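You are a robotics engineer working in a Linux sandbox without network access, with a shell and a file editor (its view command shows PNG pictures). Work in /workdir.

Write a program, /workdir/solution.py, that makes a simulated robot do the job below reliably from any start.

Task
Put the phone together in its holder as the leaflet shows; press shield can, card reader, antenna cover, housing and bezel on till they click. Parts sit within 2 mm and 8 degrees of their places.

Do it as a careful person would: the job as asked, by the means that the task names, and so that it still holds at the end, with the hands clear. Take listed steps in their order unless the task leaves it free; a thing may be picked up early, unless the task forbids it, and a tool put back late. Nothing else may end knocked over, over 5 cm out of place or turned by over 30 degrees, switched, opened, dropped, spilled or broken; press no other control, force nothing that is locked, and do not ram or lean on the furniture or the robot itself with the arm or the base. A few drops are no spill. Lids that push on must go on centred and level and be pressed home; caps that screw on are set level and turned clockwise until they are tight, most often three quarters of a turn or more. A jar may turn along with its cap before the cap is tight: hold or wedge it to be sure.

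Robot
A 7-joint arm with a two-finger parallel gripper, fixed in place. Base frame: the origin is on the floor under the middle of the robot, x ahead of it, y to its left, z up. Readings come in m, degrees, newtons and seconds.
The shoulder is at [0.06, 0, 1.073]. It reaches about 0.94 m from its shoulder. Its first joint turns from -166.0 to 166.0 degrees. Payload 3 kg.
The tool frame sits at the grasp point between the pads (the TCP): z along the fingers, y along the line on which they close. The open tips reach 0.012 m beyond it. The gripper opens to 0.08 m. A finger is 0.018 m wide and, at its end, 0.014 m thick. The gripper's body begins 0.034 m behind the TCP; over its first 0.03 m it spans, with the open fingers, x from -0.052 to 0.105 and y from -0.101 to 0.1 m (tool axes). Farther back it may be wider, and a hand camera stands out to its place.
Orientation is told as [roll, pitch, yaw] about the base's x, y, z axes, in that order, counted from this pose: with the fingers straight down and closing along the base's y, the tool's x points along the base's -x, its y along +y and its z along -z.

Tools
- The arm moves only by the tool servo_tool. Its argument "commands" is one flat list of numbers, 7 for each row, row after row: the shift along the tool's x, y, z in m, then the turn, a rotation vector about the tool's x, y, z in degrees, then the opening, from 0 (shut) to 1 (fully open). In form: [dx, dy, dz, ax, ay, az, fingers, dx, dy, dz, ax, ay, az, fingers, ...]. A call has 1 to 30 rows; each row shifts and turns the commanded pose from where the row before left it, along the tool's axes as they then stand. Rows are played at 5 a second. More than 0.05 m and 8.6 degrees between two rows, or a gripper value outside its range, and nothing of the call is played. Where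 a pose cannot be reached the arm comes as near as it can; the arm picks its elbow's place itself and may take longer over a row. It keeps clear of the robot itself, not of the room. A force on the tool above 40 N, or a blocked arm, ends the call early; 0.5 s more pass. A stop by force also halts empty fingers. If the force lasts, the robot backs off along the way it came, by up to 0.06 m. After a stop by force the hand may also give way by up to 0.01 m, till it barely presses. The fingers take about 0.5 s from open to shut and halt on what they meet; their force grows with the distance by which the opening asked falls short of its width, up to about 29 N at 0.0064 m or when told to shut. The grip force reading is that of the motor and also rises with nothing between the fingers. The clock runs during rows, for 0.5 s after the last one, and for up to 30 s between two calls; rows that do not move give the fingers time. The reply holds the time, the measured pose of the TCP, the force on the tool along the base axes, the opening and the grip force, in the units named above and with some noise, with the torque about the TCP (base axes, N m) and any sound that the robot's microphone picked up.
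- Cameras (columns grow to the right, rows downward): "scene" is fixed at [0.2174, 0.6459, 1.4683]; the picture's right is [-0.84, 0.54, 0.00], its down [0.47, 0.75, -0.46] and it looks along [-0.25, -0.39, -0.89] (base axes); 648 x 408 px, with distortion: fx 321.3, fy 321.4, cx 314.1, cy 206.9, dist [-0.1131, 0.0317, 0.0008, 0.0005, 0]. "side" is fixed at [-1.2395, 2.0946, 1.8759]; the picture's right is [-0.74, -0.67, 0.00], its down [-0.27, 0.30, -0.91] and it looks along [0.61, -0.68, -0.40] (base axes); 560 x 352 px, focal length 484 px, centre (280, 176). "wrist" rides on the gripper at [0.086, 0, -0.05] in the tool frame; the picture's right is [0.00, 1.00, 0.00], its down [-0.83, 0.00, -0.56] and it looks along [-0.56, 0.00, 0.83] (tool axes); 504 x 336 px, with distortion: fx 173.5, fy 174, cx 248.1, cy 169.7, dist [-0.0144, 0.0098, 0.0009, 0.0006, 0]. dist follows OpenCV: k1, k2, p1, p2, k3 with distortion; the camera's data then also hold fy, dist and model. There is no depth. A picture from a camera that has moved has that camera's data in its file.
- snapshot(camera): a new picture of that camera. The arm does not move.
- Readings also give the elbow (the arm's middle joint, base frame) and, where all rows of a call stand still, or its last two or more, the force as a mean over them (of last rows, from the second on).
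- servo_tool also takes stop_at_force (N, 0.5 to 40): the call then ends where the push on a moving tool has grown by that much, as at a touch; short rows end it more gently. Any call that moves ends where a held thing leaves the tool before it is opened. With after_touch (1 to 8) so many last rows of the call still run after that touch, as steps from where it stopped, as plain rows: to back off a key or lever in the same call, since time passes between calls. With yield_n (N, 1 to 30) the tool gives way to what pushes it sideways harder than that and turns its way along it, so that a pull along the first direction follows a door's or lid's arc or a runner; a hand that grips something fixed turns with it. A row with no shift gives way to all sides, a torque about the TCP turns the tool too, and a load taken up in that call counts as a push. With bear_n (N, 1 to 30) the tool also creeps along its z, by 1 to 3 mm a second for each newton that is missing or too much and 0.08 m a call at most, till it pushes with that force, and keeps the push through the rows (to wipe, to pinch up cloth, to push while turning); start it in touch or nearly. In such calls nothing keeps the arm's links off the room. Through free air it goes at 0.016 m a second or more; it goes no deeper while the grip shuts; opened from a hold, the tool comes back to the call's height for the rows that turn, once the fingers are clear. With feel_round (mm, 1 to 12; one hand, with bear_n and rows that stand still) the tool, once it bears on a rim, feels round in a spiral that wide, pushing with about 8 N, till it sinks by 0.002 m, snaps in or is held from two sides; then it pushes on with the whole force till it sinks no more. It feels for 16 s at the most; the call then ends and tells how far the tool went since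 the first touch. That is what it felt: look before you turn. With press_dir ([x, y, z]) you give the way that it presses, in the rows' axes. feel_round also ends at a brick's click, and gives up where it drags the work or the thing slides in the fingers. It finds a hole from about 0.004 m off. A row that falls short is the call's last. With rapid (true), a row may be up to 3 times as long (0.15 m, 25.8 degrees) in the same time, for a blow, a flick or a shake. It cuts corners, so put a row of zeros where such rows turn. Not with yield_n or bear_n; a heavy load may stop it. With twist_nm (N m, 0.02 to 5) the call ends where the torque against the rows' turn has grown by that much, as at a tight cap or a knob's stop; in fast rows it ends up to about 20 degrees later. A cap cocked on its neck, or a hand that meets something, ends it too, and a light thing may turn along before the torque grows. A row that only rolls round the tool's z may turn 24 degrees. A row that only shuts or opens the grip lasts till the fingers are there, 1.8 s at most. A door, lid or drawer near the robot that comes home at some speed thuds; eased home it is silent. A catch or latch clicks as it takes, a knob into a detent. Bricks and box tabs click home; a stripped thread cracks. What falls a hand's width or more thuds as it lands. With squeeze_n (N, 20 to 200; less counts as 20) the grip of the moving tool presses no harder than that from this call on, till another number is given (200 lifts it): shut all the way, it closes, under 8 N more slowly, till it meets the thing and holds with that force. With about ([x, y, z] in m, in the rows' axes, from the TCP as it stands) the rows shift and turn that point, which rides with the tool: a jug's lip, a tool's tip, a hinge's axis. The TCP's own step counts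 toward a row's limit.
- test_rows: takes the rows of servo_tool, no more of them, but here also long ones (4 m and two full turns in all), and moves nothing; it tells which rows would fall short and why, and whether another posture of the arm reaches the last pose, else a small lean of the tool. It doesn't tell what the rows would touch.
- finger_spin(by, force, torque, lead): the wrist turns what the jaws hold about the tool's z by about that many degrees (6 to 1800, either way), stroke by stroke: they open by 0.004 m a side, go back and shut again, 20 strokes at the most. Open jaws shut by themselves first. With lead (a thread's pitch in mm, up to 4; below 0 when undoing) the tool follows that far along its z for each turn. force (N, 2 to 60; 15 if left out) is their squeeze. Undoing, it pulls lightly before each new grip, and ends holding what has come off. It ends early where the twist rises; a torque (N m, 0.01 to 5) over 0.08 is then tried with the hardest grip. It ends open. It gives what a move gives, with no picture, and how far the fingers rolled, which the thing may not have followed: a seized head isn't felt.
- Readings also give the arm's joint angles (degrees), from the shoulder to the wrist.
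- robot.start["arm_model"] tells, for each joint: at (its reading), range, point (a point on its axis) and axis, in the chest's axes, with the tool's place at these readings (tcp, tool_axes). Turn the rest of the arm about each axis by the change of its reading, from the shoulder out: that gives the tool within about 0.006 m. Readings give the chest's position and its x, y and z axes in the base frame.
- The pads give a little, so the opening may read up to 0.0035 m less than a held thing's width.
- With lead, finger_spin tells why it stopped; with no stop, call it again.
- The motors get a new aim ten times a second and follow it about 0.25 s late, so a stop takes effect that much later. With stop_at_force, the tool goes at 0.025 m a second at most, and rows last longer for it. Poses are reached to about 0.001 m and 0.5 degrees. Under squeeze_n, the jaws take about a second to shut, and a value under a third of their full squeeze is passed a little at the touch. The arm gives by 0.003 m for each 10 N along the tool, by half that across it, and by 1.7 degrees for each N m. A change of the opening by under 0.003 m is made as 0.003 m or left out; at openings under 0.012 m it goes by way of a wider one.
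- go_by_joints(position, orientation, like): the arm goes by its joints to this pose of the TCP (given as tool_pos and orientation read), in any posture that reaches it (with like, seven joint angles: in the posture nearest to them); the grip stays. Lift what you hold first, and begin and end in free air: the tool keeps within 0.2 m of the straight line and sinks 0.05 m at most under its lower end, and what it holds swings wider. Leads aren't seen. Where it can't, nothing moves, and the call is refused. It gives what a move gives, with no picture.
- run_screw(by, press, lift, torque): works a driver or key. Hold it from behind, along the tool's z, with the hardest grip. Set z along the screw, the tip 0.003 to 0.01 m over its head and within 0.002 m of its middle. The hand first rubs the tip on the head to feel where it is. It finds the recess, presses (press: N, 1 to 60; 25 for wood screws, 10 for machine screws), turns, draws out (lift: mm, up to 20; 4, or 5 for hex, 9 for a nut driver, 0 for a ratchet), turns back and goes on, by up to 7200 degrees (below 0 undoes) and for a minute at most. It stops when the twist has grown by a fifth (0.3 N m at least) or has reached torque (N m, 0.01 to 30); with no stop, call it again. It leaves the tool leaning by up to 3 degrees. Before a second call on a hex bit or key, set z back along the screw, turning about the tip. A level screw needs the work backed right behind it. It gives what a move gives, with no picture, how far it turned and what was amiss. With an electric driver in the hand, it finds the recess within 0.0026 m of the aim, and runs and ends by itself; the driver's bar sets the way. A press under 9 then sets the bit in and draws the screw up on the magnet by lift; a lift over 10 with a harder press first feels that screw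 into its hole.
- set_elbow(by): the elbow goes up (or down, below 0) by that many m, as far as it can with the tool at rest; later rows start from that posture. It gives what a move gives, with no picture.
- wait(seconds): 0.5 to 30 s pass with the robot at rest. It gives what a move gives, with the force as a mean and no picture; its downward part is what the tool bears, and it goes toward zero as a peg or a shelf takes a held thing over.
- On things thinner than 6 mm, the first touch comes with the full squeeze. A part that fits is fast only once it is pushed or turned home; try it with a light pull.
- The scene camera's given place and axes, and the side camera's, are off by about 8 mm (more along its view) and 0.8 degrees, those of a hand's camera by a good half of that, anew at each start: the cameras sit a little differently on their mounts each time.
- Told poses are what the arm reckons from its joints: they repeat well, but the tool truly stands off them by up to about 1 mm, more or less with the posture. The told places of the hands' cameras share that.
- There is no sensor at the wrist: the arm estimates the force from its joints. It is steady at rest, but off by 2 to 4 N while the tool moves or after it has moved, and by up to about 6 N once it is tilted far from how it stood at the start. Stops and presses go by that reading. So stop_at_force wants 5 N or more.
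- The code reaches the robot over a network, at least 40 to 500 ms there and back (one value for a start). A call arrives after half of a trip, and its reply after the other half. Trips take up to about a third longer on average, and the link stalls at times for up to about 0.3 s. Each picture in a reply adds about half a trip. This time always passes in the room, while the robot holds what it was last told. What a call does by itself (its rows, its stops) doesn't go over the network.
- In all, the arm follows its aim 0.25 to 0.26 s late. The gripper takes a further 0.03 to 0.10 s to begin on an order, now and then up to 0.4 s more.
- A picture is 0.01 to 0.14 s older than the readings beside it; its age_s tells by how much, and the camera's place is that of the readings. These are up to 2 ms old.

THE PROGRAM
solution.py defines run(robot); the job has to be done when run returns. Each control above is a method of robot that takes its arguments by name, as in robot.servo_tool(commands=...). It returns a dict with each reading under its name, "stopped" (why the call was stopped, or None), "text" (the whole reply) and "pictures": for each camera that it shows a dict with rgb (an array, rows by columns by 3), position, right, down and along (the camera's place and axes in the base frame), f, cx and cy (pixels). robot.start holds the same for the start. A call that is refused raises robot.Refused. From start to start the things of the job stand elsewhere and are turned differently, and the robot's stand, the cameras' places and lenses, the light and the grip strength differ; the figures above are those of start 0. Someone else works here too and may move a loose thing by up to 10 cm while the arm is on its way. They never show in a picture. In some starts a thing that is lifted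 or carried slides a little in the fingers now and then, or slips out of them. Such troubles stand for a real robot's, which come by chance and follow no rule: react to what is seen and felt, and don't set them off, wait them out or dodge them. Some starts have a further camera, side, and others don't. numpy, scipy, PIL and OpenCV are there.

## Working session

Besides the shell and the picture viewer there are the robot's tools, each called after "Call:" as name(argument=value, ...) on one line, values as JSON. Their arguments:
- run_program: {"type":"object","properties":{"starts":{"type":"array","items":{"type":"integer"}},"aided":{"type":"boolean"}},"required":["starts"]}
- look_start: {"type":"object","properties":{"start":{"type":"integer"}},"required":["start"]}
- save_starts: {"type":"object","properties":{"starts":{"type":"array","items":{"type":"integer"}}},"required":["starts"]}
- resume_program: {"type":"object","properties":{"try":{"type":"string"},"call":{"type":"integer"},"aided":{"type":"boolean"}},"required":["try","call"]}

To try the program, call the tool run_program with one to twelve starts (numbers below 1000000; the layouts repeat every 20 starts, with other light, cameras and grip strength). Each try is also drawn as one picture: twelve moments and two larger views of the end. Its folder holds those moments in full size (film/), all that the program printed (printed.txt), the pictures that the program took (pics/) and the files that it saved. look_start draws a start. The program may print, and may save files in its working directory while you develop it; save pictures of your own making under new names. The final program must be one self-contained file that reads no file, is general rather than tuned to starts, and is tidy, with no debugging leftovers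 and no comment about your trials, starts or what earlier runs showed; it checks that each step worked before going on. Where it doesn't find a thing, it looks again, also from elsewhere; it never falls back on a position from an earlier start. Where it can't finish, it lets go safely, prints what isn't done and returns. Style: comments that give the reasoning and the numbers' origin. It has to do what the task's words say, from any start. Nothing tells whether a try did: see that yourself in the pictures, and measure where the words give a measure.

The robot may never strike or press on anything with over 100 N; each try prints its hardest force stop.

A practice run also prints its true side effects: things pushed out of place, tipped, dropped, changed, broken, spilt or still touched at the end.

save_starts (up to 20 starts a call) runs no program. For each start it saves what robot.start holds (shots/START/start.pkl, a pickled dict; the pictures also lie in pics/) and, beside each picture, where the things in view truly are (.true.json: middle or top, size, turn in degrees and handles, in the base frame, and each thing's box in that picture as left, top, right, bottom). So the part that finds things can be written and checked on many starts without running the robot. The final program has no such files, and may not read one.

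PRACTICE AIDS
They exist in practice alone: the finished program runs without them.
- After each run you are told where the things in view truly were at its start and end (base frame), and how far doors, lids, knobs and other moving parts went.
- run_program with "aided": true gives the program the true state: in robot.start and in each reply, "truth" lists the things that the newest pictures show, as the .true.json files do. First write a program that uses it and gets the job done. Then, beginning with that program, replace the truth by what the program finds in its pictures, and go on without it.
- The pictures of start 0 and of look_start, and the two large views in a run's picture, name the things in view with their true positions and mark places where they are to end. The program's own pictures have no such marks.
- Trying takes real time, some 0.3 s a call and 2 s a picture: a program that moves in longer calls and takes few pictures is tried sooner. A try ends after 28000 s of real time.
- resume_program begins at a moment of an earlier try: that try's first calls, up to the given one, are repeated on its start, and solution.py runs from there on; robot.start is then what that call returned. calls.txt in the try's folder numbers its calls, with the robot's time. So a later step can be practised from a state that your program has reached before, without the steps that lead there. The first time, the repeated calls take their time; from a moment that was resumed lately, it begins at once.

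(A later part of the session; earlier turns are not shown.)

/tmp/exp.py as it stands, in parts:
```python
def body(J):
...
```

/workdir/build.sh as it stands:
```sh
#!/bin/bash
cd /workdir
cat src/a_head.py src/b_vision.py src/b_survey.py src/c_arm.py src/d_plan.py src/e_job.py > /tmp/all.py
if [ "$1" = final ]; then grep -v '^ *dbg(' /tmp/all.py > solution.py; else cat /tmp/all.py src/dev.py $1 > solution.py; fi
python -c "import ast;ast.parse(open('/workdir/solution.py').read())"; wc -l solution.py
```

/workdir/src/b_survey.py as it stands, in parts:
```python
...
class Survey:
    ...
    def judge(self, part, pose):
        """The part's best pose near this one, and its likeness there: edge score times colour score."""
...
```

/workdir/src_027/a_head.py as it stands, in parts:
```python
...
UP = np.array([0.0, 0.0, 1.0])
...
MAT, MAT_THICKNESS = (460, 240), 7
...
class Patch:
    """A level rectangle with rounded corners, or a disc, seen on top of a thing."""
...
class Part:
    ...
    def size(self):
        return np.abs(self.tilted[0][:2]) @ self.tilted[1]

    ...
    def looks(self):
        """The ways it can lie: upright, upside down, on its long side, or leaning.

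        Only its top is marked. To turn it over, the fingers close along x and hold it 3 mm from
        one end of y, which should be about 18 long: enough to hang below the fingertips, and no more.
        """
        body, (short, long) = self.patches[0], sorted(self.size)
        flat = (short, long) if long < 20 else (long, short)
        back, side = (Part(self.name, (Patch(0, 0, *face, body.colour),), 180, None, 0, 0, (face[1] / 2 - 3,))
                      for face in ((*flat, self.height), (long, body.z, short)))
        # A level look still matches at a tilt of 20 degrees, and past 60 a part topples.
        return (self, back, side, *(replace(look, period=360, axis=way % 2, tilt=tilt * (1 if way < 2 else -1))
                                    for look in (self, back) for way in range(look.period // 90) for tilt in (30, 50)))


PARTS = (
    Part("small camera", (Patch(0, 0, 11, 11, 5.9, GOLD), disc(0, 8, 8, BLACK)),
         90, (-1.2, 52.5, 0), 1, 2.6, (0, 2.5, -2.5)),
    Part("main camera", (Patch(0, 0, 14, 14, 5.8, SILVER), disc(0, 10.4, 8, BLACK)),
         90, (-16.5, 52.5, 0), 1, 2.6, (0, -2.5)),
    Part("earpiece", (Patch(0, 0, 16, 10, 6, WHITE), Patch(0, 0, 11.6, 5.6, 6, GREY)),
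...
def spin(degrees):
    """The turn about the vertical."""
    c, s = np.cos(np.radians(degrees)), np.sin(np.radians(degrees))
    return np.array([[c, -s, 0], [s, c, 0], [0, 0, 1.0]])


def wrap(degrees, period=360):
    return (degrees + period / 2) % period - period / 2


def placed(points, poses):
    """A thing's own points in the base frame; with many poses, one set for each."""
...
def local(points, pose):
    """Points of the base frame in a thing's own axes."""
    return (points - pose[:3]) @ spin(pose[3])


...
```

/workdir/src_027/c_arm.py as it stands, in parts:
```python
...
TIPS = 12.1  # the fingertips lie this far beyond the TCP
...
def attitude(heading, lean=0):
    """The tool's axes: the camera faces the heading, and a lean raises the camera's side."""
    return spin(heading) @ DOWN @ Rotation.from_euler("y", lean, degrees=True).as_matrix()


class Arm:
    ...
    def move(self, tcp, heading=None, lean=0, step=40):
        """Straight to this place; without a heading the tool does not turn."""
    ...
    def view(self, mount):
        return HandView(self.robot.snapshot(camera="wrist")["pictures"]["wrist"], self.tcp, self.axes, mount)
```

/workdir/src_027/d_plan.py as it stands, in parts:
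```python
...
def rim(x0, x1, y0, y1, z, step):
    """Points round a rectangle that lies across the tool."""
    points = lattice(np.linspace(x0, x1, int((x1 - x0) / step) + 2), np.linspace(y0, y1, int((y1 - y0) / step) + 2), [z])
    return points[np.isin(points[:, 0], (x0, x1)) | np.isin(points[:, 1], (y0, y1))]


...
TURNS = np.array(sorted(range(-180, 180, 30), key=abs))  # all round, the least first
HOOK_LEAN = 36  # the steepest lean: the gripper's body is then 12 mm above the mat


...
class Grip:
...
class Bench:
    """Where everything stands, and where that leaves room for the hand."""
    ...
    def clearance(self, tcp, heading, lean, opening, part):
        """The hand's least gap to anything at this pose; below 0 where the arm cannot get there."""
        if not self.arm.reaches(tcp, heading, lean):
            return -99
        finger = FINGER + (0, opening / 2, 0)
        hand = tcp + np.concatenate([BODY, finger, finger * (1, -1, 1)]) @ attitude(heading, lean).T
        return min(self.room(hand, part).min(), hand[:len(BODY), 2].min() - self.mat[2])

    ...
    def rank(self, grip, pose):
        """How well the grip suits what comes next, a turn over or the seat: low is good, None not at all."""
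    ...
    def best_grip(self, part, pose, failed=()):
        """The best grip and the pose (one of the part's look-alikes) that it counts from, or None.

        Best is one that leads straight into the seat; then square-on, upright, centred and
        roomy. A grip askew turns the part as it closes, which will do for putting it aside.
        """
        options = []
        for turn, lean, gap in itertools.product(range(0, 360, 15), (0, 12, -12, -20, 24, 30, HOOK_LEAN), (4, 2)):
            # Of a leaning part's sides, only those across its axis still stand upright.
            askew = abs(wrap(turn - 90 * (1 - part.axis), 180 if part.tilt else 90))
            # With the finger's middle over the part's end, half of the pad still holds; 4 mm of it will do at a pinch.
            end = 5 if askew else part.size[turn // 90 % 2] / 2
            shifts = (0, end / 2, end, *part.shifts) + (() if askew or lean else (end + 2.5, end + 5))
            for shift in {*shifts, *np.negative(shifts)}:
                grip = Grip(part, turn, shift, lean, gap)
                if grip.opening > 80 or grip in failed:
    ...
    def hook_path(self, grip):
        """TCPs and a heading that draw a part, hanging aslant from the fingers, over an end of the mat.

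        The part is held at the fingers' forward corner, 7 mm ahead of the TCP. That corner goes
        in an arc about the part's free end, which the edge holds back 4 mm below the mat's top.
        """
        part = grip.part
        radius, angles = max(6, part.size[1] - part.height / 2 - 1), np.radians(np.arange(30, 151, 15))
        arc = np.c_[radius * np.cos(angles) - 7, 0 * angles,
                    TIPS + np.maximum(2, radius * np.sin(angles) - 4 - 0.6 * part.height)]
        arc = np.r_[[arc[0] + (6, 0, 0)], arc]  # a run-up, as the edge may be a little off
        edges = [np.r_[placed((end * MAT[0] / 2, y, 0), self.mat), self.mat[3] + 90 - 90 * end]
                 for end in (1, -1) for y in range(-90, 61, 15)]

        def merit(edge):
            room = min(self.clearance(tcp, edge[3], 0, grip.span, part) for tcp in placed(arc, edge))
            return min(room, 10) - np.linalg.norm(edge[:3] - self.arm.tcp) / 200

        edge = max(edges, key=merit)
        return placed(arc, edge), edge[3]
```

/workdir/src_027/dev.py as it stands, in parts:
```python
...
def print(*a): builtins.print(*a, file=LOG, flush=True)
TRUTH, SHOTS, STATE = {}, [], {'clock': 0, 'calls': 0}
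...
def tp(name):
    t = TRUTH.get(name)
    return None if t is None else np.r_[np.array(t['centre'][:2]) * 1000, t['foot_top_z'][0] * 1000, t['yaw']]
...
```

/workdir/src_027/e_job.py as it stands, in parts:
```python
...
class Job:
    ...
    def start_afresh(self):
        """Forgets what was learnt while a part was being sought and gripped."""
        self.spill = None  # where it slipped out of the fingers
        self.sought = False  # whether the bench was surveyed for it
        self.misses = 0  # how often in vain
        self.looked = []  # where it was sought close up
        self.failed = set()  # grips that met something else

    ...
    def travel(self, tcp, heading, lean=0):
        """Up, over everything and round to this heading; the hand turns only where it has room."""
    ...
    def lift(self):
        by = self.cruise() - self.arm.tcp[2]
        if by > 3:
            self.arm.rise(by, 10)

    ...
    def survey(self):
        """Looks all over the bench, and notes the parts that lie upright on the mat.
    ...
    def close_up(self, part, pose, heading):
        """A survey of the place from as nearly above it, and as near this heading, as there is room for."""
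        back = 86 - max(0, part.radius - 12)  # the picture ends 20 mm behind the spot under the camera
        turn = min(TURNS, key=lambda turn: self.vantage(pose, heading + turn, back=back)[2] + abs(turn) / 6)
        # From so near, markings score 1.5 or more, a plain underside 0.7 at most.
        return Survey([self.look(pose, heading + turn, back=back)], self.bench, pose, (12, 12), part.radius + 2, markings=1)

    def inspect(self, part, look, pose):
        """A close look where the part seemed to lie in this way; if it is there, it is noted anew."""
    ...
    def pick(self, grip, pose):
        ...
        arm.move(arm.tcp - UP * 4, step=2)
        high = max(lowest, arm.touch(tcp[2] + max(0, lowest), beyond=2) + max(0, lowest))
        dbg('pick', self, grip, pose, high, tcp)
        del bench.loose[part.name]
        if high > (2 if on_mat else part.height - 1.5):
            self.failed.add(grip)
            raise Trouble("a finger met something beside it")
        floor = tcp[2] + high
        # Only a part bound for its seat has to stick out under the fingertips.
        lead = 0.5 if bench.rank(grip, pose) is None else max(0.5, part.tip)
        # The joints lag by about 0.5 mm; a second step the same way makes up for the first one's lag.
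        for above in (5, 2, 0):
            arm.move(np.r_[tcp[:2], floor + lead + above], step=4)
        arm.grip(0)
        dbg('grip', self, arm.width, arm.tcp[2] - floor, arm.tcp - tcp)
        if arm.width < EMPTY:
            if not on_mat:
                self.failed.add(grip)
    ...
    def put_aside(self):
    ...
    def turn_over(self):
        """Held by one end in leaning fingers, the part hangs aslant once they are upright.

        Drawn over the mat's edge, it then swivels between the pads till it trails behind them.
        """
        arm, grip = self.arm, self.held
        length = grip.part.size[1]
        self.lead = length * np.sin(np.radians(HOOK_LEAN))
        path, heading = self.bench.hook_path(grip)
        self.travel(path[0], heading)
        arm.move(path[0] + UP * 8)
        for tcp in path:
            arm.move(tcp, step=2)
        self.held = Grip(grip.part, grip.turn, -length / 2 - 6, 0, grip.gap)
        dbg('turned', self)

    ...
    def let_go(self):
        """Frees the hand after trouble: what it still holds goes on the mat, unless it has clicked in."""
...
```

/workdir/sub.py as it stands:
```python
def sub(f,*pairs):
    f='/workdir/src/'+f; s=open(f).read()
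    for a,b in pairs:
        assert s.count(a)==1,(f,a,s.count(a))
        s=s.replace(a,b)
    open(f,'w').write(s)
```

```bash
cd /workdir; cat > x5.py <<'E'

# ---- development only: practises turning parts over
STATE['cap']=1400
VAR={}
def hook_path(self, grip):
    part=grip.part; lean=VAR['lean']
    radius=max(6, part.size[1] - part.height / 2 - 1 - VAR['extra']); drop=4+0.6*part.height
    angles=np.radians(np.arange(30-lean,VAR['end']+1,15))
    axes=attitude(0,lean); corner=axes@(-7,0,TIPS); low=2+16*np.sin(np.radians(-lean))
    arc = np.c_[radius * np.cos(angles), 0 * angles, np.maximum(low, radius * np.sin(angles) - drop)]-corner
    arc = np.r_[[arc[0] + (6, 0, 0)], arc]
    edges = [np.r_[placed((end * MAT[0] / 2, y, 0), self.mat), self.mat[3] + 90 - 90 * end] for end in (1, -1) for y in range(-75, 61, 15)]
    def merit(edge):
        room = min(self.clearance(tcp, edge[3], lean, grip.span, part) for tcp in placed(arc, edge))
        side = self.room(placed(rim(-10,40,-grip.span/2,grip.span/2,0,5),edge)+UP*.1,part).min()
        return min(room, side, 6) - np.linalg.norm(edge[:3] - self.arm.tcp) / 200
    edge = max(edges, key=merit); VAR['edge']=edge
    return placed(arc, edge), edge[3]
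Bench.hook_path=hook_path
def turn_over(self):
    arm, grip, lean = self.arm, self.held, VAR['lean']
    length = grip.part.size[1]
    self.lead = length * np.sin(np.radians(HOOK_LEAN-lean))
    path, heading = self.bench.hook_path(grip)
    self.travel(path[0], heading, lean)
    arm.move(path[0] + UP * 8); VAR['F']=F=[]
    for tcp in path:
        arm.move(tcp, step=2); f=np.array(self.robot.last['wrist_force'])@spin(heading)
        arm.view(self.mount); t=TRUTH[grip.part.name]; pivot=arm.tcp+arm.axes@(-7,0,TIPS)
        F.append('    pivot %s centre %s tilt %d w %.1f F %s'%(local(pivot,VAR['edge'])[::2],((np.array(t['centre'])*1000-pivot)@spin(heading))[::2],t['tilt'],arm.width,f[::2]))
    self.lead=length
    if lean: self.lift(); arm.move(arm.tcp,heading)
    self.held = Grip(grip.part, grip.turn, -length / 2 - 6, 0, grip.gap)
Job.turn_over=turn_over
def assemble(J):
    B,A=J.bench,J.arm; J.survey(); rng=np.random.default_rng(int(abs(B.frame.sum())*1e4))
    for k in (7,6,12,8,10):
        p=PARTS[k]; J.start_afresh(); flips=0
        for go in range(9):
            if go==0 or VAR.get('done'): VAR.update(done=0,lean=rng.choice([0,-20]),long=rng.random()<.6,extra=0,end=155)
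            try:
                J.let_go()
                if flips>=(4 if k==7 else 2): break
                if p.name not in B.loose: break
                J.look(B.loose[p.name][1],A.heading); t=TRUTH[p.name]; q=tp(p.name); was=t['tilt']
                if abs(wrap(was,180))>8 or q[2]<B.mat[2]-2.5: break
                q[2]=B.mat[2]; short,long=sorted(p.size)
                back=Part(p.name,(Patch(0,0,*p.size,p.height),),180,None,0,0,(p.size[1]/2-3,))
                pose,_=J.close_up(p,q,A.heading).judge(p if was<90 else back,q); STATE['like'][p.name]=_
                if np.hypot(*(pose-q)[:2])>1.5 or abs(wrap(pose[3]-q[3],180))>4: pose=q
                face=(short,long) if VAR['long'] else (long,short)
                if face!=tuple(p.size): pose=pose+(0,0,0,90)
                look=Part(p.name,(Patch(0,0,*face,p.height),),180,None,0,0,(face[1]/2-3-VAR['extra'],))
                B.loose[p.name]=look,pose
                plan=B.best_grip(look,pose,J.failed)
                if plan is None: break
                J.pick(*plan)
                if B.rank(*plan) is None: J.put_aside(); continue
                flips+=1; res='ok'; VAR['done']=1
                try: J.turn_over(); J.put_aside(); J.look(B.loose[p.name][1],A.heading)
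                except Trouble as e:
                    res='LOST'; J.let_go(); J.look(VAR['edge'],A.heading); B.loose[p.name]=look,tp(p.name)*(1,1,0,1)+(0,0,B.mat[2],0)
                print('FLIP %s lean %d %s %d->%d %s'%('L' if VAR['long'] else 'S',VAR['lean'],p.name,was,TRUTH[p.name]['tilt'],res)); print('\n'.join(VAR['F']))
            except Trouble as e: print('trouble',e)
Job.assemble=assemble
E
./build.sh x5.py
```

```text
1620 solution.py
```

Call:
run_program(starts=[200,201,202,203,204,207], aided=true)

```text
start 200: the program ran to its end; ended at 1051 s after 629 calls; force stops 0; side effects: none; picture: runs/028_start200/film.png
truly, at the start (base frame, m): main camera middle [0.486, 0.492, 0.751], turned 83.0 degrees; small camera middle [0.343, 0.636, 0.751], turned 165.0 degrees; earpiece middle [0.364, 0.313, 0.75], turned -15.0 degrees; loudspeaker middle [0.414, 0.414, 0.75], turned 158.0 degrees; charging port middle [0.419, 0.547, 0.749], turned 136.0 degrees; haptic motor middle [0.426, 0.482, 0.75], turned -36.0 degrees; main board middle [0.13, 0.536, 0.75], turned 68.0 degrees; pouch battery middle [0.293, 0.619, 0.751], turned -45.0 degrees; shield can middle [0.523, 0.449, 0.749], turned -114.0 degrees; card reader middle [0.297, 0.376, 0.749], turned -121.0 degrees; antenna cover middle [0.199, 0.48, 0.749], turned -57.0 degrees; back housing middle [0.191, 0.636, 0.754], turned -45.0 degrees; camera bezel middle [0.399, 0.356, 0.75], turned 84.0 degrees; phone frame middle [0.322, 0.506, 0.774], turned -45.0 degrees; work tray middle [0.322, 0.506, 0.756], turned -45.0 degrees
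truly, at the end (base frame, m): main camera middle [0.486, 0.493, 0.751], turned 83.0 degrees; small camera middle [0.343, 0.636, 0.751], turned 165.0 degrees; earpiece middle [0.364, 0.314, 0.75], turned -15.0 degrees; loudspeaker middle [0.414, 0.415, 0.75], turned 158.0 degrees; charging port middle [0.419, 0.547, 0.749], turned 136.0 degrees; haptic motor middle [0.425, 0.483, 0.75], turned -36.0 degrees; main board middle [0.469, 0.4, 0.75], turned 135.0 degrees; pouch battery middle [0.348, 0.363, 0.751], turned 135.0 degrees; shield can middle [0.514, 0.429, 0.749], turned 46.0 degrees; card reader middle [0.297, 0.377, 0.749], turned -121.0 degrees; antenna cover middle [0.432, 0.285, 0.746], turned -135.0 degrees; back housing middle [0.191, 0.637, 0.754], turned -45.0 degrees; camera bezel middle [0.425, 0.354, 0.75], turned 135.0 degrees; phone frame middle [0.321, 0.506, 0.774], turned -45.0 degrees; work tray middle [0.321, 0.506, 0.756], turned -45.0 degrees
END 645 s real 1051.0 s sim 630 calls

start 201: the program ran to its end; ended at 848 s after 478 calls; force stops 0; side effects: none; picture: runs/028_start201/film.png
truly, at the start (base frame, m): main camera middle [0.429, 0.52, 0.751], turned -125.0 degrees; small camera middle [0.361, 0.528, 0.751], turned 106.0 degrees; earpiece middle [0.402, 0.484, 0.75], turned 92.0 degrees; loudspeaker middle [0.203, 0.482, 0.75], turned -54.0 degrees; charging port middle [0.398, 0.593, 0.749], turned 81.0 degrees; haptic motor middle [0.346, 0.564, 0.75], turned 30.0 degrees; main board middle [0.151, 0.525, 0.75], turned 140.0 degrees; pouch battery middle [0.23, 0.694, 0.751], turned -9.0 degrees; shield can middle [0.291, 0.395, 0.749], turned -16.0 degrees; card reader middle [0.302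, 0.483, 0.749], turned 48.0 degrees; antenna cover middle [0.129, 0.597, 0.749], turned -45.0 degrees; back housing middle [0.12, 0.707, 0.754], turned -45.0 degrees; camera bezel middle [0.364, 0.435, 0.75], turned -91.0 degrees; phone frame middle [0.251, 0.576, 0.774], turned -45.0 degrees; work tray middle [0.251, 0.576, 0.756], turned -45.0 degrees
truly, at the end (base frame, m): main camera middle [0.429, 0.52, 0.751], turned -125.0 degrees; small camera middle [0.361, 0.528, 0.751], turned 106.0 degrees; earpiece middle [0.402, 0.484, 0.75], turned 92.0 degrees; loudspeaker middle [0.203, 0.482, 0.75], turned -54.0 degrees; charging port middle [0.398, 0.593, 0.749], turned 81.0 degrees; haptic motor middle [0.346, 0.564, 0.75], turned 30.0 degrees; pouch battery middle [0.12, 0.593, 0.751], turned 45.0 degrees; card reader middle [0.302, 0.483, 0.749], turned 48.0 degrees; back housing middle [0.122, 0.704, 0.754], turned -44.0 degrees; phone frame middle [0.251, 0.576, 0.774], turned -45.0 degrees; work tray middle [0.251, 0.576, 0.756], turned -45.0 degrees; phone leaflet middle [0.539, 0.719, 0.873], turned -34.0 degrees
END 515 s real 847.7 s sim 479 calls

start 202: the program ran to its end; ended at 788 s after 377 calls; force stops 0; side effects: none; picture: runs/028_start202/film.png
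truly, at the start (base frame, m): main camera middle [0.64, 0.084, 0.751], turned 59.0 degrees; small camera middle [0.646, 0.223, 0.751], turned 108.0 degrees; earpiece middle [0.427, 0.033, 0.75], turned -98.0 degrees; loudspeaker middle [0.435, 0.075, 0.75], turned -139.0 degrees; charging port middle [0.596, 0.113, 0.749], turned 25.0 degrees; haptic motor middle [0.418, 0.122, 0.75], turned -177.0 degrees; main board middle [0.61, 0.357, 0.75], turned -20.0 degrees; pouch battery middle [0.592, 0.263, 0.751], turned 8.0 degrees; shield can middle [0.638, 0.18, 0.749], turned -179.0 degrees; card reader middle [0.553, 0.091, 0.749], turned -172.0 degrees; antenna cover middle [0.519, 0.292, 0.749], turned -153.0 degrees; back housing middle [0.501, 0.363, 0.754], turned 94.0 degrees; camera bezel middle [0.653, 0.036, 0.75], turned -169.0 degrees; phone frame middle [0.535, 0.18, 0.774], turned -90.0 degrees; work tray middle [0.535, 0.18, 0.756], turned -90.0 degrees
truly, at the end (base frame, m): main camera middle [0.64, 0.084, 0.751], turned 59.0 degrees; small camera middle [0.646, 0.223, 0.751], turned 108.0 degrees; earpiece middle [0.427, 0.033, 0.75], turned -98.0 degrees; loudspeaker middle [0.435, 0.075, 0.75], turned -139.0 degrees; charging port middle [0.596, 0.113, 0.749], turned 25.0 degrees; haptic motor middle [0.418, 0.122, 0.75], turned -177.0 degrees; main board middle [0.617, 0.328, 0.75], turned -22.0 degrees; pouch battery middle [0.597, 0.284, 0.751], turned 8.0 degrees; shield can middle [0.555, -0.011, 0.749], turned -90.0 degrees; card reader middle [0.553, 0.091, 0.749], turned -172.0 degrees; antenna cover middle [0.512, 0.278, 0.749], turned 1.0 degrees; back housing middle [0.501, 0.363, 0.754], turned 94.0 degrees; camera bezel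 middle [0.605, -0.079, 0.743], turned 109.0 degrees; phone frame middle [0.535, 0.18, 0.774], turned -90.0 degrees; work tray middle [0.535, 0.18, 0.756], turned -90.0 degrees; phone leaflet middle [0.811, 0.12, 0.873], turned -91.0 degrees
truly, parts that move: postal box front wall turns from 90 (shut) to 0 (open) degrees: -0 at the start, -0 to -0 on the way, -0 at the end; postal box inner wall turns from 90 (shut) to 0 (open) degrees: 0 at the start, 0 to 0 on the way, 0 at the end
END 491 s real 786.8 s sim 378 calls

start 203: the program ran to its end; ended at 775 s after 482 calls; force stops 0; side effects: none; picture: runs/028_start203/film.png
truly, at the start (base frame, m): main camera middle [0.646, -0.065, 0.751], turned 127.0 degrees; small camera middle [0.571, -0.016, 0.751], turned -141.0 degrees; earpiece middle [0.654, 0.083, 0.75], turned -90.0 degrees; loudspeaker middle [0.432, 0.019, 0.75], turned -58.0 degrees; charging port middle [0.542, -0.113, 0.749], turned 88.0 degrees; haptic motor middle [0.64, 0.197, 0.75], turned 14.0 degrees; main board middle [0.509, 0.157, 0.75], turned -54.0 degrees; pouch battery middle [0.595, 0.181, 0.751], turned -90.0 degrees; shield can middle [0.519, 0.013, 0.749], turned 70.0 degrees; card reader middle [0.434, -0.111, 0.749], turned 43.0 degrees; antenna cover middle [0.463, 0.181, 0.749], turned -90.0 degrees; back housing middle [0.535, 0.265, 0.754], turned -90.0 degrees; camera bezel middle [0.447, -0.036, 0.75], turned 77.0 degrees; phone frame middle [0.535, 0.08, 0.774], turned -90.0 degrees; work tray middle [0.535, 0.08, 0.756], turned -90.0 degrees
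truly, at the end (base frame, m): main camera middle [0.646, -0.064, 0.751], turned 127.0 degrees; small camera middle [0.571, -0.015, 0.751], turned -141.0 degrees; earpiece middle [0.654, 0.084, 0.75], turned -90.0 degrees; loudspeaker middle [0.432, 0.02, 0.75], turned -58.0 degrees; charging port middle [0.542, -0.112, 0.749], turned 88.0 degrees; haptic motor middle [0.64, 0.198, 0.75], turned 14.0 degrees; main board middle [0.529, -0.17, 0.743], turned 4.0 degrees; pouch battery middle [0.508, -0.01, 0.751], turned -90.0 degrees; shield can middle [0.443, -0.046, 0.749], turned 79.0 degrees; card reader middle [0.434, -0.11, 0.749], turned 43.0 degrees; antenna cover middle [0.597, -0.153, 0.747], turned 0.0 degrees; back housing middle [0.535, 0.266, 0.754], turned -90.0 degrees; camera bezel middle [0.485, -0.082, 0.75], turned 90.0 degrees; phone frame middle [0.535, 0.081, 0.774], turned -90.0 degrees; work tray middle [0.535, 0.081, 0.756], turned -90.0 degrees; phone leaflet middle [0.818, -0.045, 0.873], turned -80.0 degrees
END 508 s real 775.2 s sim 483 calls

start 204: the program ran to its end; ended at 850 s after 468 calls; force stops 0; side effects: none; picture: runs/028_start204/film.png
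truly, at the start (base frame, m): main camera middle [0.421, 0.401, 0.751], turned -43.0 degrees; small camera middle [0.496, 0.629, 0.751], turned 108.0 degrees; earpiece middle [0.6, 0.464, 0.75], turned -51.0 degrees; loudspeaker middle [0.561, 0.567, 0.75], turned -141.0 degrees; haptic motor middle [0.57, 0.448, 0.75], turned -78.0 degrees; main board middle [0.316, 0.521, 0.75], turned 34.0 degrees; pouch battery middle [0.427, 0.591, 0.751], turned 134.0 degrees; shield can middle [0.499, 0.433, 0.749], turned -72.0 degrees; card reader middle [0.532, 0.332, 0.749], turned -60.0 degrees; antenna cover middle [0.26, 0.555, 0.749], turned -150.0 degrees; back housing middle [0.332, 0.636, 0.754], turned -45.0 degrees; camera bezel middle [0.589, 0.535, 0.75], turned -103.0 degrees; phone frame middle [0.463, 0.506, 0.774], turned -45.0 degrees; work tray middle [0.463, 0.506, 0.756], turned -45.0 degrees
truly, at the end (base frame, m): earpiece middle [0.599, 0.464, 0.75], turned -51.0 degrees; haptic motor middle [0.57, 0.449, 0.75], turned -78.0 degrees; main board middle [0.595, 0.356, 0.75], turned 135.0 degrees; pouch battery middle [0.509, 0.401, 0.751], turned 135.0 degrees; shield can middle [0.579, 0.375, 0.752], turned 24.0 degrees; card reader middle [0.531, 0.333, 0.749], turned -60.0 degrees; antenna cover middle [0.573, 0.285, 0.747], turned -135.0 degrees; back housing middle [0.332, 0.637, 0.754], turned -45.0 degrees; camera bezel middle [0.643, 0.414, 0.75], turned -135.0 degrees; phone frame middle [0.463, 0.506, 0.774], turned -45.0 degrees; work tray middle [0.463, 0.506, 0.756], turned -45.0 degrees; phone leaflet middle [0.692, 0.722, 0.873], turned -47.0 degrees
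END 560 s real 849.4 s sim 469 calls

start 207: the program ran to its end; ended at 1140 s after 582 calls; force stops 0; side effects: none; picture: runs/028_start207/film.png
truly, at the start (base frame, m): main camera middle [0.481, 0.464, 0.751], turned -8.0 degrees; small camera middle [0.361, 0.511, 0.751], turned -116.0 degrees; earpiece middle [0.281, 0.594, 0.75], turned 47.0 degrees; loudspeaker middle [0.594, 0.587, 0.75], turned -125.0 degrees; charging port middle [0.632, 0.566, 0.749], turned -13.0 degrees; haptic motor middle [0.527, 0.628, 0.75], turned -155.0 degrees; main board middle [0.346, 0.672, 0.75], turned -45.0 degrees; pouch battery middle [0.388, 0.713, 0.751], turned 149.0 degrees; shield can middle [0.458, 0.54, 0.749], turned -114.0 degrees; card reader middle [0.559, 0.547, 0.749], turned -23.0 degrees; antenna cover middle [0.322, 0.558, 0.749], turned 151.0 degrees; back housing middle [0.297, 0.742, 0.754], turned -45.0 degrees; camera bezel middle [0.568, 0.466, 0.75], turned 57.0 degrees
truly, at the end (base frame, m): main camera middle [0.48, 0.464, 0.751], turned -8.0 degrees; small camera middle [0.361, 0.512, 0.751], turned -116.0 degrees; earpiece middle [0.281, 0.594, 0.75], turned 47.0 degrees; pouch battery middle [0.324, 0.656, 0.751], turned -135.0 degrees; back housing middle [0.297, 0.743, 0.754], turned -45.0 degrees; phone frame middle [0.428, 0.612, 0.774], turned -45.0 degrees; work tray middle [0.427, 0.612, 0.756], turned -45.0 degrees; phone leaflet middle [0.664, 0.782, 0.873], turned -33.0 degrees
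END 644 s real 1139.6 s sim 583 calls
```

```bash
cd /workdir; grep -h FLIP runs/028_*/log.txt | sort | cut -c1-220; grep -h -A11 "FLIP" runs/028_start200/log.txt | grep "FLIP\|pivot" | head -90
```

```text
FLIP L lean -20 camera bezel 0->180 ok
FLIP L lean -20 camera bezel 0->180 ok
FLIP L lean -20 camera bezel 180->0 ok
FLIP L lean -20 camera bezel 180->0 ok
FLIP L lean -20 main board 180->0 ok
FLIP L lean -20 pouch battery 0->180 ok
FLIP L lean -20 shield can 0->180 ok
FLIP L lean -20 shield can 180->0 ok
FLIP L lean -20 shield can 180->0 ok
FLIP L lean -20 shield can 180->0 ok
FLIP L lean 0 antenna cover 0->180 ok
FLIP L lean 0 antenna cover 180->0 ok
FLIP L lean 0 camera bezel 0->180 ok
FLIP L lean 0 camera bezel 0->180 ok
FLIP L lean 0 camera bezel 180->0 ok
FLIP L lean 0 camera bezel 180->0 ok
FLIP L lean 0 main board 0->180 LOST
FLIP L lean 0 main board 0->180 ok
FLIP L lean 0 main board 0->180 ok
FLIP L lean 0 pouch battery 0->180 ok
FLIP L lean 0 pouch battery 0->180 ok
FLIP L lean 0 pouch battery 0->180 ok
FLIP L lean 0 pouch battery 180->180 LOST
FLIP L lean 0 shield can 0->180 ok
FLIP L lean 0 shield can 0->180 ok
FLIP L lean 0 shield can 180->0 LOST
FLIP S lean -20 antenna cover 0->139 LOST
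FLIP S lean -20 antenna cover 0->148 LOST
FLIP S lean -20 antenna cover 0->151 LOST
FLIP S lean -20 antenna cover 0->180 ok
FLIP S lean -20 camera bezel 180->0 ok
FLIP S lean -20 main board 0->139 LOST
FLIP S lean -20 main board 180->0 ok
FLIP S lean -20 pouch battery 180->0 ok
FLIP S lean -20 shield can 0->16 ok
FLIP S lean -20 shield can 0->180 ok
FLIP S lean -20 shield can 180->0 ok
FLIP S lean 0 antenna cover 0->141 LOST
FLIP S lean 0 antenna cover 180->36 LOST
FLIP S lean 0 camera bezel 0->0 LOST
FLIP S lean 0 camera bezel 0->180 ok
FLIP S lean 0 main board 0->0 LOST
FLIP S lean 0 main board 180->180 LOST
FLIP S lean 0 pouch battery 0->180 ok
FLIP S lean 0 pouch battery 180->0 ok
FLIP S lean 0 pouch battery 180->0 ok
FLIP S lean 0 pouch battery 180->0 ok
FLIP S lean 0 shield can 0->180 ok
FLIP L lean 0 main board 0->180 ok
    pivot [46.1 15.8] centre [-20.5  -8.9] tilt 28 w 21.2 F [1.8 4.7]
    pivot [43.2 15.7] centre [-21.1  -8.8] tilt 28 w 21.2 F [9.  4.8]
    pivot [32.7 27.3] centre [-15.6 -13.4] tilt 49 w 21.2 F [10.2  7.8]
    pivot [22.4 33.2] centre [ -9.5 -17.3] tilt 64 w 21.2 F [8.8 9.5]
    pivot [11.1 36.3] centre [ -3.9 -18.4] tilt 78 w 21.2 F [ 4.2 10.9]
    pivot [-0.7 36.7] centre [  2.2 -18.8] tilt 92 w 21.2 F [4.7 5.7]
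    pivot [-13.   34.6] centre [  9.6 -17.7] tilt 109 w 21.2 F [4.2 2.3]
    pivot [-22.1  32.2] centre [ 14.5 -15.3] tilt 122 w 21.2 F [4.7 2.2]
    pivot [-33.2  24. ] centre [ 20.7 -10.1] tilt 140 w 21.2 F [0.4 4.4]
    pivot [-39.2  15.5] centre [23.8 -5.6] tilt 154 w 21.2 F [1.1 3.6]
FLIP S lean -20 main board 180->0 ok
    pivot [17.9  8.4] centre [-5.6 -5.5] tilt 124 w 49.1 F [-0.7  4.2]
    pivot [14.   8.4] centre [-5.2 -5.5] tilt 124 w 49.1 F [6.3 6.2]
    pivot [8.4 9.1] centre [-2.4 -5.2] tilt 109 w 49.1 F [7.3 9.5]
    pivot [2.1 9.2] centre [ 1.  -5.3] tilt 92 w 49.1 F [6.5 6.7]
    pivot [-0.5  8.9] centre [ 2.3 -5. ] tilt 81 w 49.1 F [9.2 3.9]
    pivot [-5.7  8.3] centre [ 6.  -3.4] tilt 62 w 49.1 F [8.4 1.6]
    pivot [-12.9   7.7] centre [8.3 0.2] tilt 41 w 49.0 F [3.7 2.1]
    pivot [-13.2   7.9] centre [ 8.6 -0. ] tilt 41 w 49.0 F [5.2 1. ]
    pivot [-16.4   7.7] centre [9.7 0.2] tilt 35 w 49.0 F [6.8 1.6]
FLIP L lean 0 main board 0->180 LOST
    pivot [46.3 15.3] centre [-20.5  -8.4] tilt 27 w 21.1 F [1.3 4.8]
    pivot [42.4 16.2] centre [-20.1  -9.3] tilt 28 w 21.1 F [7.1 2.6]
    pivot [33.6 26.8] centre [-14.8 -13.9] tilt 45 w 21.1 F [9.4 6.4]
    pivot [21.3 33.7] centre [ -8.3 -17.8] tilt 64 w 21.1 F [ 7.7 10.3]
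    pivot [10.4 36.1] centre [ -3.  -18.2] tilt 78 w 21.2 F [5.7 9.1]
    pivot [-0.8 36.7] centre [  3.3 -18.8] tilt 91 w 17.8 F [4.5 6.6]
FLIP L lean -20 main board 180->0 ok
    pivot [36.6 30.3] centre [-16.5 -17.4] tilt 127 w 21.1 F [2.3 9.1]
    pivot [33.2 30.1] centre [-16.6 -17.2] tilt 127 w 21.1 F [ 9.3 14. ]
    pivot [16.1 35.7] centre [ -6.5 -18.8] tilt 105 w 21.4 F [ 5.2 18.5]
    pivot [ 6. 36.] centre [ -2.1 -18.1] tilt 93 w 21.4 F [ 4.5 15.5]
    pivot [-4.1 35.1] centre [  3.7 -17.2] tilt 79 w 21.4 F [2.4 6.3]
    pivot [-14.5  31.8] centre [  9.1 -14.9] tilt 64 w 21.4 F [2.3 3.5]
    pivot [-26.8  29.8] centre [ 13.8 -10.9] tilt 48 w 21.4 F [3.7 1.4]
    pivot [-35.8  21.4] centre [17.8 -6.5] tilt 33 w 21.4 F [3.7 4.3]
    pivot [-41.5  12.1] centre [19.9 -1.2] tilt 19 w 21.4 F [-0.2  3.7]
FLIP S lean -20 antenna cover 0->180 ok
    pivot [15.4  7.9] centre [-4.7 -5. ] tilt 56 w 47.2 F [1.1 3.6]
    pivot [11.1  7.7] centre [-4.6 -5.8] tilt 56 w 47.2 F [3.5 1.1]
    pivot [7.8 7.8] centre [-3.4 -5.9] tilt 68 w 47.2 F [7.8 3.4]
    pivot [1.8 8.2] centre [-0.2 -5.3] tilt 87 w 47.2 F [5.2 2.9]
    pivot [0.3 7.9] centre [ 1.3 -5. ] tilt 92 w 47.2 F [7.8 1.3]
    pivot [-6.2  8.4] centre [ 5.6 -4.5] tilt 120 w 47.2 F [6.8 0.2]
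    pivot [-8.5  7.5] centre [ 6.5 -2.6] tilt 130 w 47.2 F [5.7 2.8]
    pivot [-11.3   7.7] centre [ 7.2 -1.8] tilt 137 w 47.2 F [6.8 3. ]
    pivot [-14.    7.2] centre [ 8.5 -1.3] tilt 145 w 47.0 F [5.7 3.7]
FLIP S lean 0 antenna cover 180->36 LOST
    pivot [18.7  2.9] centre [-6.6 -3. ] tilt 144 w 47.2 F [0.4 2.7]
    pivot [14.   2.6] centre [-5.4 -2.7] tilt 144 w 47.2 F [4.  4.4]
    pivot [13.1  3.1] centre [-5.8 -3.2] tilt 142 w 47.2 F [8.1 1.8]
    pivot [6.8 6.7] centre [-1.7 -3.8] tilt 118 w 47.2 F [8.8 1.6]
    pivot [3.1 8.1] centre [ 0.6 -4.2] tilt 104 w 47.2 F [6.4 2.4]
    pivot [0.1 8.4] centre [ 1.5 -4.5] tilt 94 w 47.2 F [7.  0.8]
    pivot [-3.   8.2] centre [ 3.8 -4.3] tilt 82 w 47.2 F [7.6 2.5]
FLIP S lean 0 camera bezel 0->180 ok
    pivot [19.4  2.9] centre [-8.4 -3. ] tilt 36 w 34.0 F [-0.1  3.7]
    pivot [17.4  2.8] centre [-7.9 -2.9] tilt 36 w 34.0 F [6.4 7.4]
    pivot [11.7  5.2] centre [-5.  -3.3] tilt 61 w 34.2 F [7.1 7.3]
    pivot [6.5 5.6] centre [-2.6 -2.7] tilt 82 w 34.2 F [2.9 4.4]
    pivot [4.3 6.3] centre [-1.8 -2.4] tilt 90 w 34.2 F [ 6.2 -0.6]
    pivot [0.8 8.1] centre [-0.5 -2.2] tilt 108 w 34.2 F [5.4 0.6]
    pivot [-4.6  9.1] centre [ 1.4 -1.2] tilt 129 w 34.2 F [5.2 0.8]
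    pivot [-8.2  7. ] centre [ 2.2 -0.1] tilt 146 w 34.2 F [3.9 1.4]
    pivot [-13.2   4.6] centre [2.9 1.3] tilt 163 w 34.2 F [1.3 3.4]
    pivot [-14.1   2.2] centre [3.1 1.7] tilt 172 w 34.2 F [-0.2  6.4]
FLIP L lean -20 camera bezel 180->0 ok
    pivot [27.8 18.5] centre [ -9.9 -10.6] tilt 129 w 19.1 F [2.5 7.1]
    pivot [21.  18.7] centre [-9.5 -9.8] tilt 127 w 19.1 F [ 7.1 13.7]
    pivot [13.4 20.6] centre [ -6.1 -10.7] tilt 112 w 19.1 F [6.4 9.4]
    pivot [ 3.1 21.7] centre [ -1.4 -10.8] tilt 89 w 19.1 F [3.3 3.7]
    pivot [-3.6 22.5] centre [  2.4 -10.6] tilt 74 w 19.1 F [ 0.5 -0.2]
    pivot [-10.1  21.7] centre [ 5.4 -9.8] tilt 59 w 19.1 F [2.9 0. ]
    pivot [-18.   18.4] centre [ 8.3 -7.5] tilt 41 w 19.1 F [1.3 0.8]
    pivot [-24.   12.5] centre [10.8 -4.6] tilt 24 w 19.1 F [0.5 2.6]
    pivot [-28.4   7.9] centre [11.7 -2. ] tilt 13 w 19.1 F [2.  1.8]
FLIP L lean 0 shield can 0->180 ok
    pivot [26.4  7.1] centre [-10.6  -4.2] tilt 35 w 18.4 F [0.3 4.9]
    pivot [23.   6.8] centre [-10.8  -3.9] tilt 35 w 18.4 F [4.2 8.2]
    pivot [18.5  9.7] centre [-8.3 -5.8] tilt 47 w 18.4 F [9.8 5.8]
    pivot [ 9.7 13.4] centre [-3.8 -7.5] tilt 70 w 18.4 F [3.7 3.9]
    pivot [ 4.8 14.7] centre [-1.  -7.8] tilt 82 w 18.4 F [4.7 1.1]
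    pivot [ 0.2 17. ] centre [ 1.5 -7.1] tilt 93 w 18.4 F [2.2 0.8]
    pivot [-6.4 16.1] centre [ 4.5 -6.2] tilt 109 w 18.4 F [2.8 2.5]
    pivot [-11.3  14.3] centre [ 6.6 -5.4] tilt 124 w 18.4 F [4.6 3.7]
    pivot [-17.3  10.1] centre [ 9.7 -2.2] tilt 141 w 18.4 F [3.7 2.7]
    pivot [-20.9   5.9] centre [12. -0.] tilt 155 w 18.4 F [1.4 3.1]
FLIP S lean -20 shield can 180->0 ok
    pivot [16.1  9. ] centre [-5.1 -7.1] tilt 119 w 26.3 F [-0.2  5.5]
```

```bash
cd /workdir; python - <<'E'
from sub import sub
sub('a_head.py',('''        Only its top is marked. To turn it over, the fingers close along x and hold it 3 mm from
        one end of y, which should be about 18 long: enough to hang below the fingertips, and no more.
        """
        body, (short, long) = self.patches[0], sorted(self.size)
        flat = (short, long) if long < 20 else (long, short)
        back, side = (Part(self.name, (Patch(0, 0, *face, body.colour),), 180, None, 0, 0, (face[1] / 2 - 3,))
                      for face in ((*flat, self.height), (long, body.z, short)))
''','''        Only its top is marked. To turn it over, the fingers close along x and hold it near one end
        of y, for a long lever. Their corners reach 4.5 mm down its sides, so that the rest hangs free.
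        """
        body, (short, long) = self.patches[0], sorted(self.size)
        back = Part(self.name, (Patch(0, 0, short, long, self.height, body.colour),), 180,
                    None, 0, self.height - 4.5, (long / 2 - max(3, body.radius),))
        side = Part(self.name, (Patch(0, 0, long, body.z, short, body.colour),), 180, None, 0, 0)
'''))
sub('d_plan.py',('''HOOK_LEAN = 36  # the steepest lean: the gripper's body is then 12 mm above the mat
''','''HOOK_LEAN, BACK_LEAN = 36, -20  # the steepest leans either way: the gripper's body is then 10 mm above the mat
'''),('(0, 12, -12, -20, 24, 30, HOOK_LEAN)','(0, 12, -12, BACK_LEAN, 24, 30, HOOK_LEAN)'),
('''        """TCPs and a heading that draw a part, hanging aslant from the fingers, over an end of the mat.

        The part is held at the fingers' forward corner, 7 mm ahead of the TCP. That corner goes
        in an arc about the part's free end, which the edge holds back 4 mm below the mat's top.
        """
        part = grip.part
        radius, angles = max(6, part.size[1] - part.height / 2 - 1), np.radians(np.arange(30, 151, 15))
        arc = np.c_[radius * np.cos(angles) - 7, 0 * angles,
                    TIPS + np.maximum(2, radius * np.sin(angles) - 4 - 0.6 * part.height)]
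        arc = np.r_[[arc[0] + (6, 0, 0)], arc]  # a run-up, as the edge may be a little off
        edges = [np.r_[placed((end * MAT[0] / 2, y, 0), self.mat), self.mat[3] + 90 - 90 * end]
                 for end in (1, -1) for y in range(-90, 61, 15)]

        def merit(edge):
            room = min(self.clearance(tcp, edge[3], 0, grip.span, part) for tcp in placed(arc, edge))
            return min(room, 10) - np.linalg.norm(edge[:3] - self.arm.tcp) / 200

        edge = max(edges, key=merit)
        return placed(arc, edge), edge[3]
''','''        """TCPs, heading and lean that draw a part, hanging aslant from the fingers, over an end of the mat.

        The part is held at the fingers' forward corner, 7 mm ahead of the TCP. That corner goes
        in an arc about the part's free end, which the edge holds back 7 mm below the mat's top.
        """
        part = grip.part
        radius = part.size[1] / 2 + grip.shift - 0.5
        # Leaning back spares the part some of its swivel, but a short part would not reach down to the edge.
        lean = BACK_LEAN if radius > 16 else 0
        angles = np.radians(np.arange(30, END + 1, 15) - lean)
        lowest = 2 - 16 * np.sin(np.radians(lean))  # the rear corner passes over the mat
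        arc = np.c_[radius * np.cos(angles), 0 * angles, np.maximum(lowest, radius * np.sin(angles) - 7)]
        # It starts with a run-up, as the edge may be a little off.
        arc = np.r_[[arc[0] + (6, 0, 0)], arc] - attitude(0, lean) @ (-7, 0, TIPS)
        edges = [np.r_[placed((end * MAT[0] / 2, y, 0), self.mat), self.mat[3] + 90 - 90 * end]
                 for end in (1, -1) for y in range(-75, 61, 15)]
        swept = rim(-radius / 3, 20, -grip.span / 2, grip.span / 2, 0, 4)

        def merit(edge):
            room = min(self.clearance(tcp, edge[3], lean, grip.span, part) for tcp in placed(arc, edge))
            return min(room, self.room(placed(swept, edge), part).min(), 6) - np.linalg.norm(edge[:3] - self.arm.tcp) / 200

        edge = max(edges, key=merit)
        return placed(arc, edge), edge[3], lean
'''))
sub('e_job.py',('''        """Held by one end in leaning fingers, the part hangs aslant once they are upright.

        Drawn over the mat's edge, it then swivels between the pads till it trails behind them.
        """
        arm, grip = self.arm, self.held
        length = grip.part.size[1]
        self.lead = length * np.sin(np.radians(HOOK_LEAN))
        path, heading = self.bench.hook_path(grip)
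        self.travel(path[0], heading)
        arm.move(path[0] + UP * 8)
        for tcp in path:
            arm.move(tcp, step=2)
        self.held = Grip(grip.part, grip.turn, -length / 2 - 6, 0, grip.gap)
''','''        """Taken with the fingers leaning one way and put down with the other lean, a part turns by 56 degrees.

        That topples one that stood on its side. One that lay flat is also drawn over the
        mat's edge, where it swivels between the pads till it trails behind them.
        """
        arm, grip, length = self.arm, self.held, self.held.part.size[1]
        self.lead = length
        if length > grip.part.height:
            path, heading, lean = self.bench.hook_path(grip)
            self.travel(path[0], heading, lean)
            arm.move(path[0] + UP * 8)
            for tcp in path:
                arm.move(tcp, step=2)
        # The rear corner, which now comes down first, lies 13 mm behind the forward one.
        self.held = replace(grip, shift=-grip.shift - 13, lean=BACK_LEAN)
'''),
('''        # Only a part bound for its seat has to stick out under the fingertips.
''','''        # Only a part that is bound for its seat, or to be turned over, has to stick out under the fingertips.
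'''))
E
cat > x6.py <<'E'

# ---- development only: practises turning parts over
STATE['cap']=1700
def assemble(J):
    global END
    B,A=J.bench,J.arm; J.survey(); rng=np.random.default_rng(int(abs(B.frame.sum())*1e4))
    w=np.array([3,2,1,1,1,1,1.5,1.5,1,1,.5,.6,.5])
    for k in rng.choice(13,9,replace=False,p=w/w.sum()):
        p=PARTS[k]; J.start_afresh(); flips=0
        for go in range(10):
            END=int(rng.choice([120,135]))
            try:
                J.let_go()
                if p.name not in B.loose: break
                J.look(B.loose[p.name][1],A.heading); t=TRUTH[p.name]; q=tp(p.name); was=t['tilt']
                if flips>=5 or flips>=2 and was<8: break
                if q[2]<B.mat[2]-2.5: break
                q[2]=B.mat[2]
                if was<8:
                    pose,STATE['like'][p.name]=J.close_up(p,q,A.heading).judge(p,q); look=p.looks[1]
                    if tuple(p.size)!=tuple(look.size): pose=pose+(0,0,0,90)
                    look=replace(look,tip=max(0,p.patches[0].z-4.5))
                else:
                    J.sought=True
                    if not J.inspect(p,p.looks[1],q): print('NOT SEEN',p.name,was); break
                    look,pose=B.loose[p.name]
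                B.loose[p.name]=look,pose
                plan=B.best_grip(look,pose,J.failed)
                if plan is None: break
                J.pick(*plan)
                if B.rank(*plan) is None or look.seat: J.put_aside(); continue
                flips+=1; res='ok'
                try: J.turn_over(); J.put_aside(); J.look(B.loose[p.name][1],A.heading); off=local(tp(p.name)[:3],B.loose[p.name][1])[:2]
                except Trouble as e:
                    res='LOST'; off=e; J.let_go(); J.look(J.spill if J.spill is not None else A.tcp,A.heading); B.loose[p.name]=look,tp(p.name)*(1,1,0,1)+(0,0,B.mat[2],0)
                print('FLIP %s %s end %d %d->%d %s'%(p.name,'side' if look.size[1]<=look.height else 'flat',END,was,TRUTH[p.name]['tilt'],res),off)
            except Trouble as e: print('trouble',e)
Job.assemble=assemble
E
./build.sh x6.py
```

```text
1600 solution.py
```

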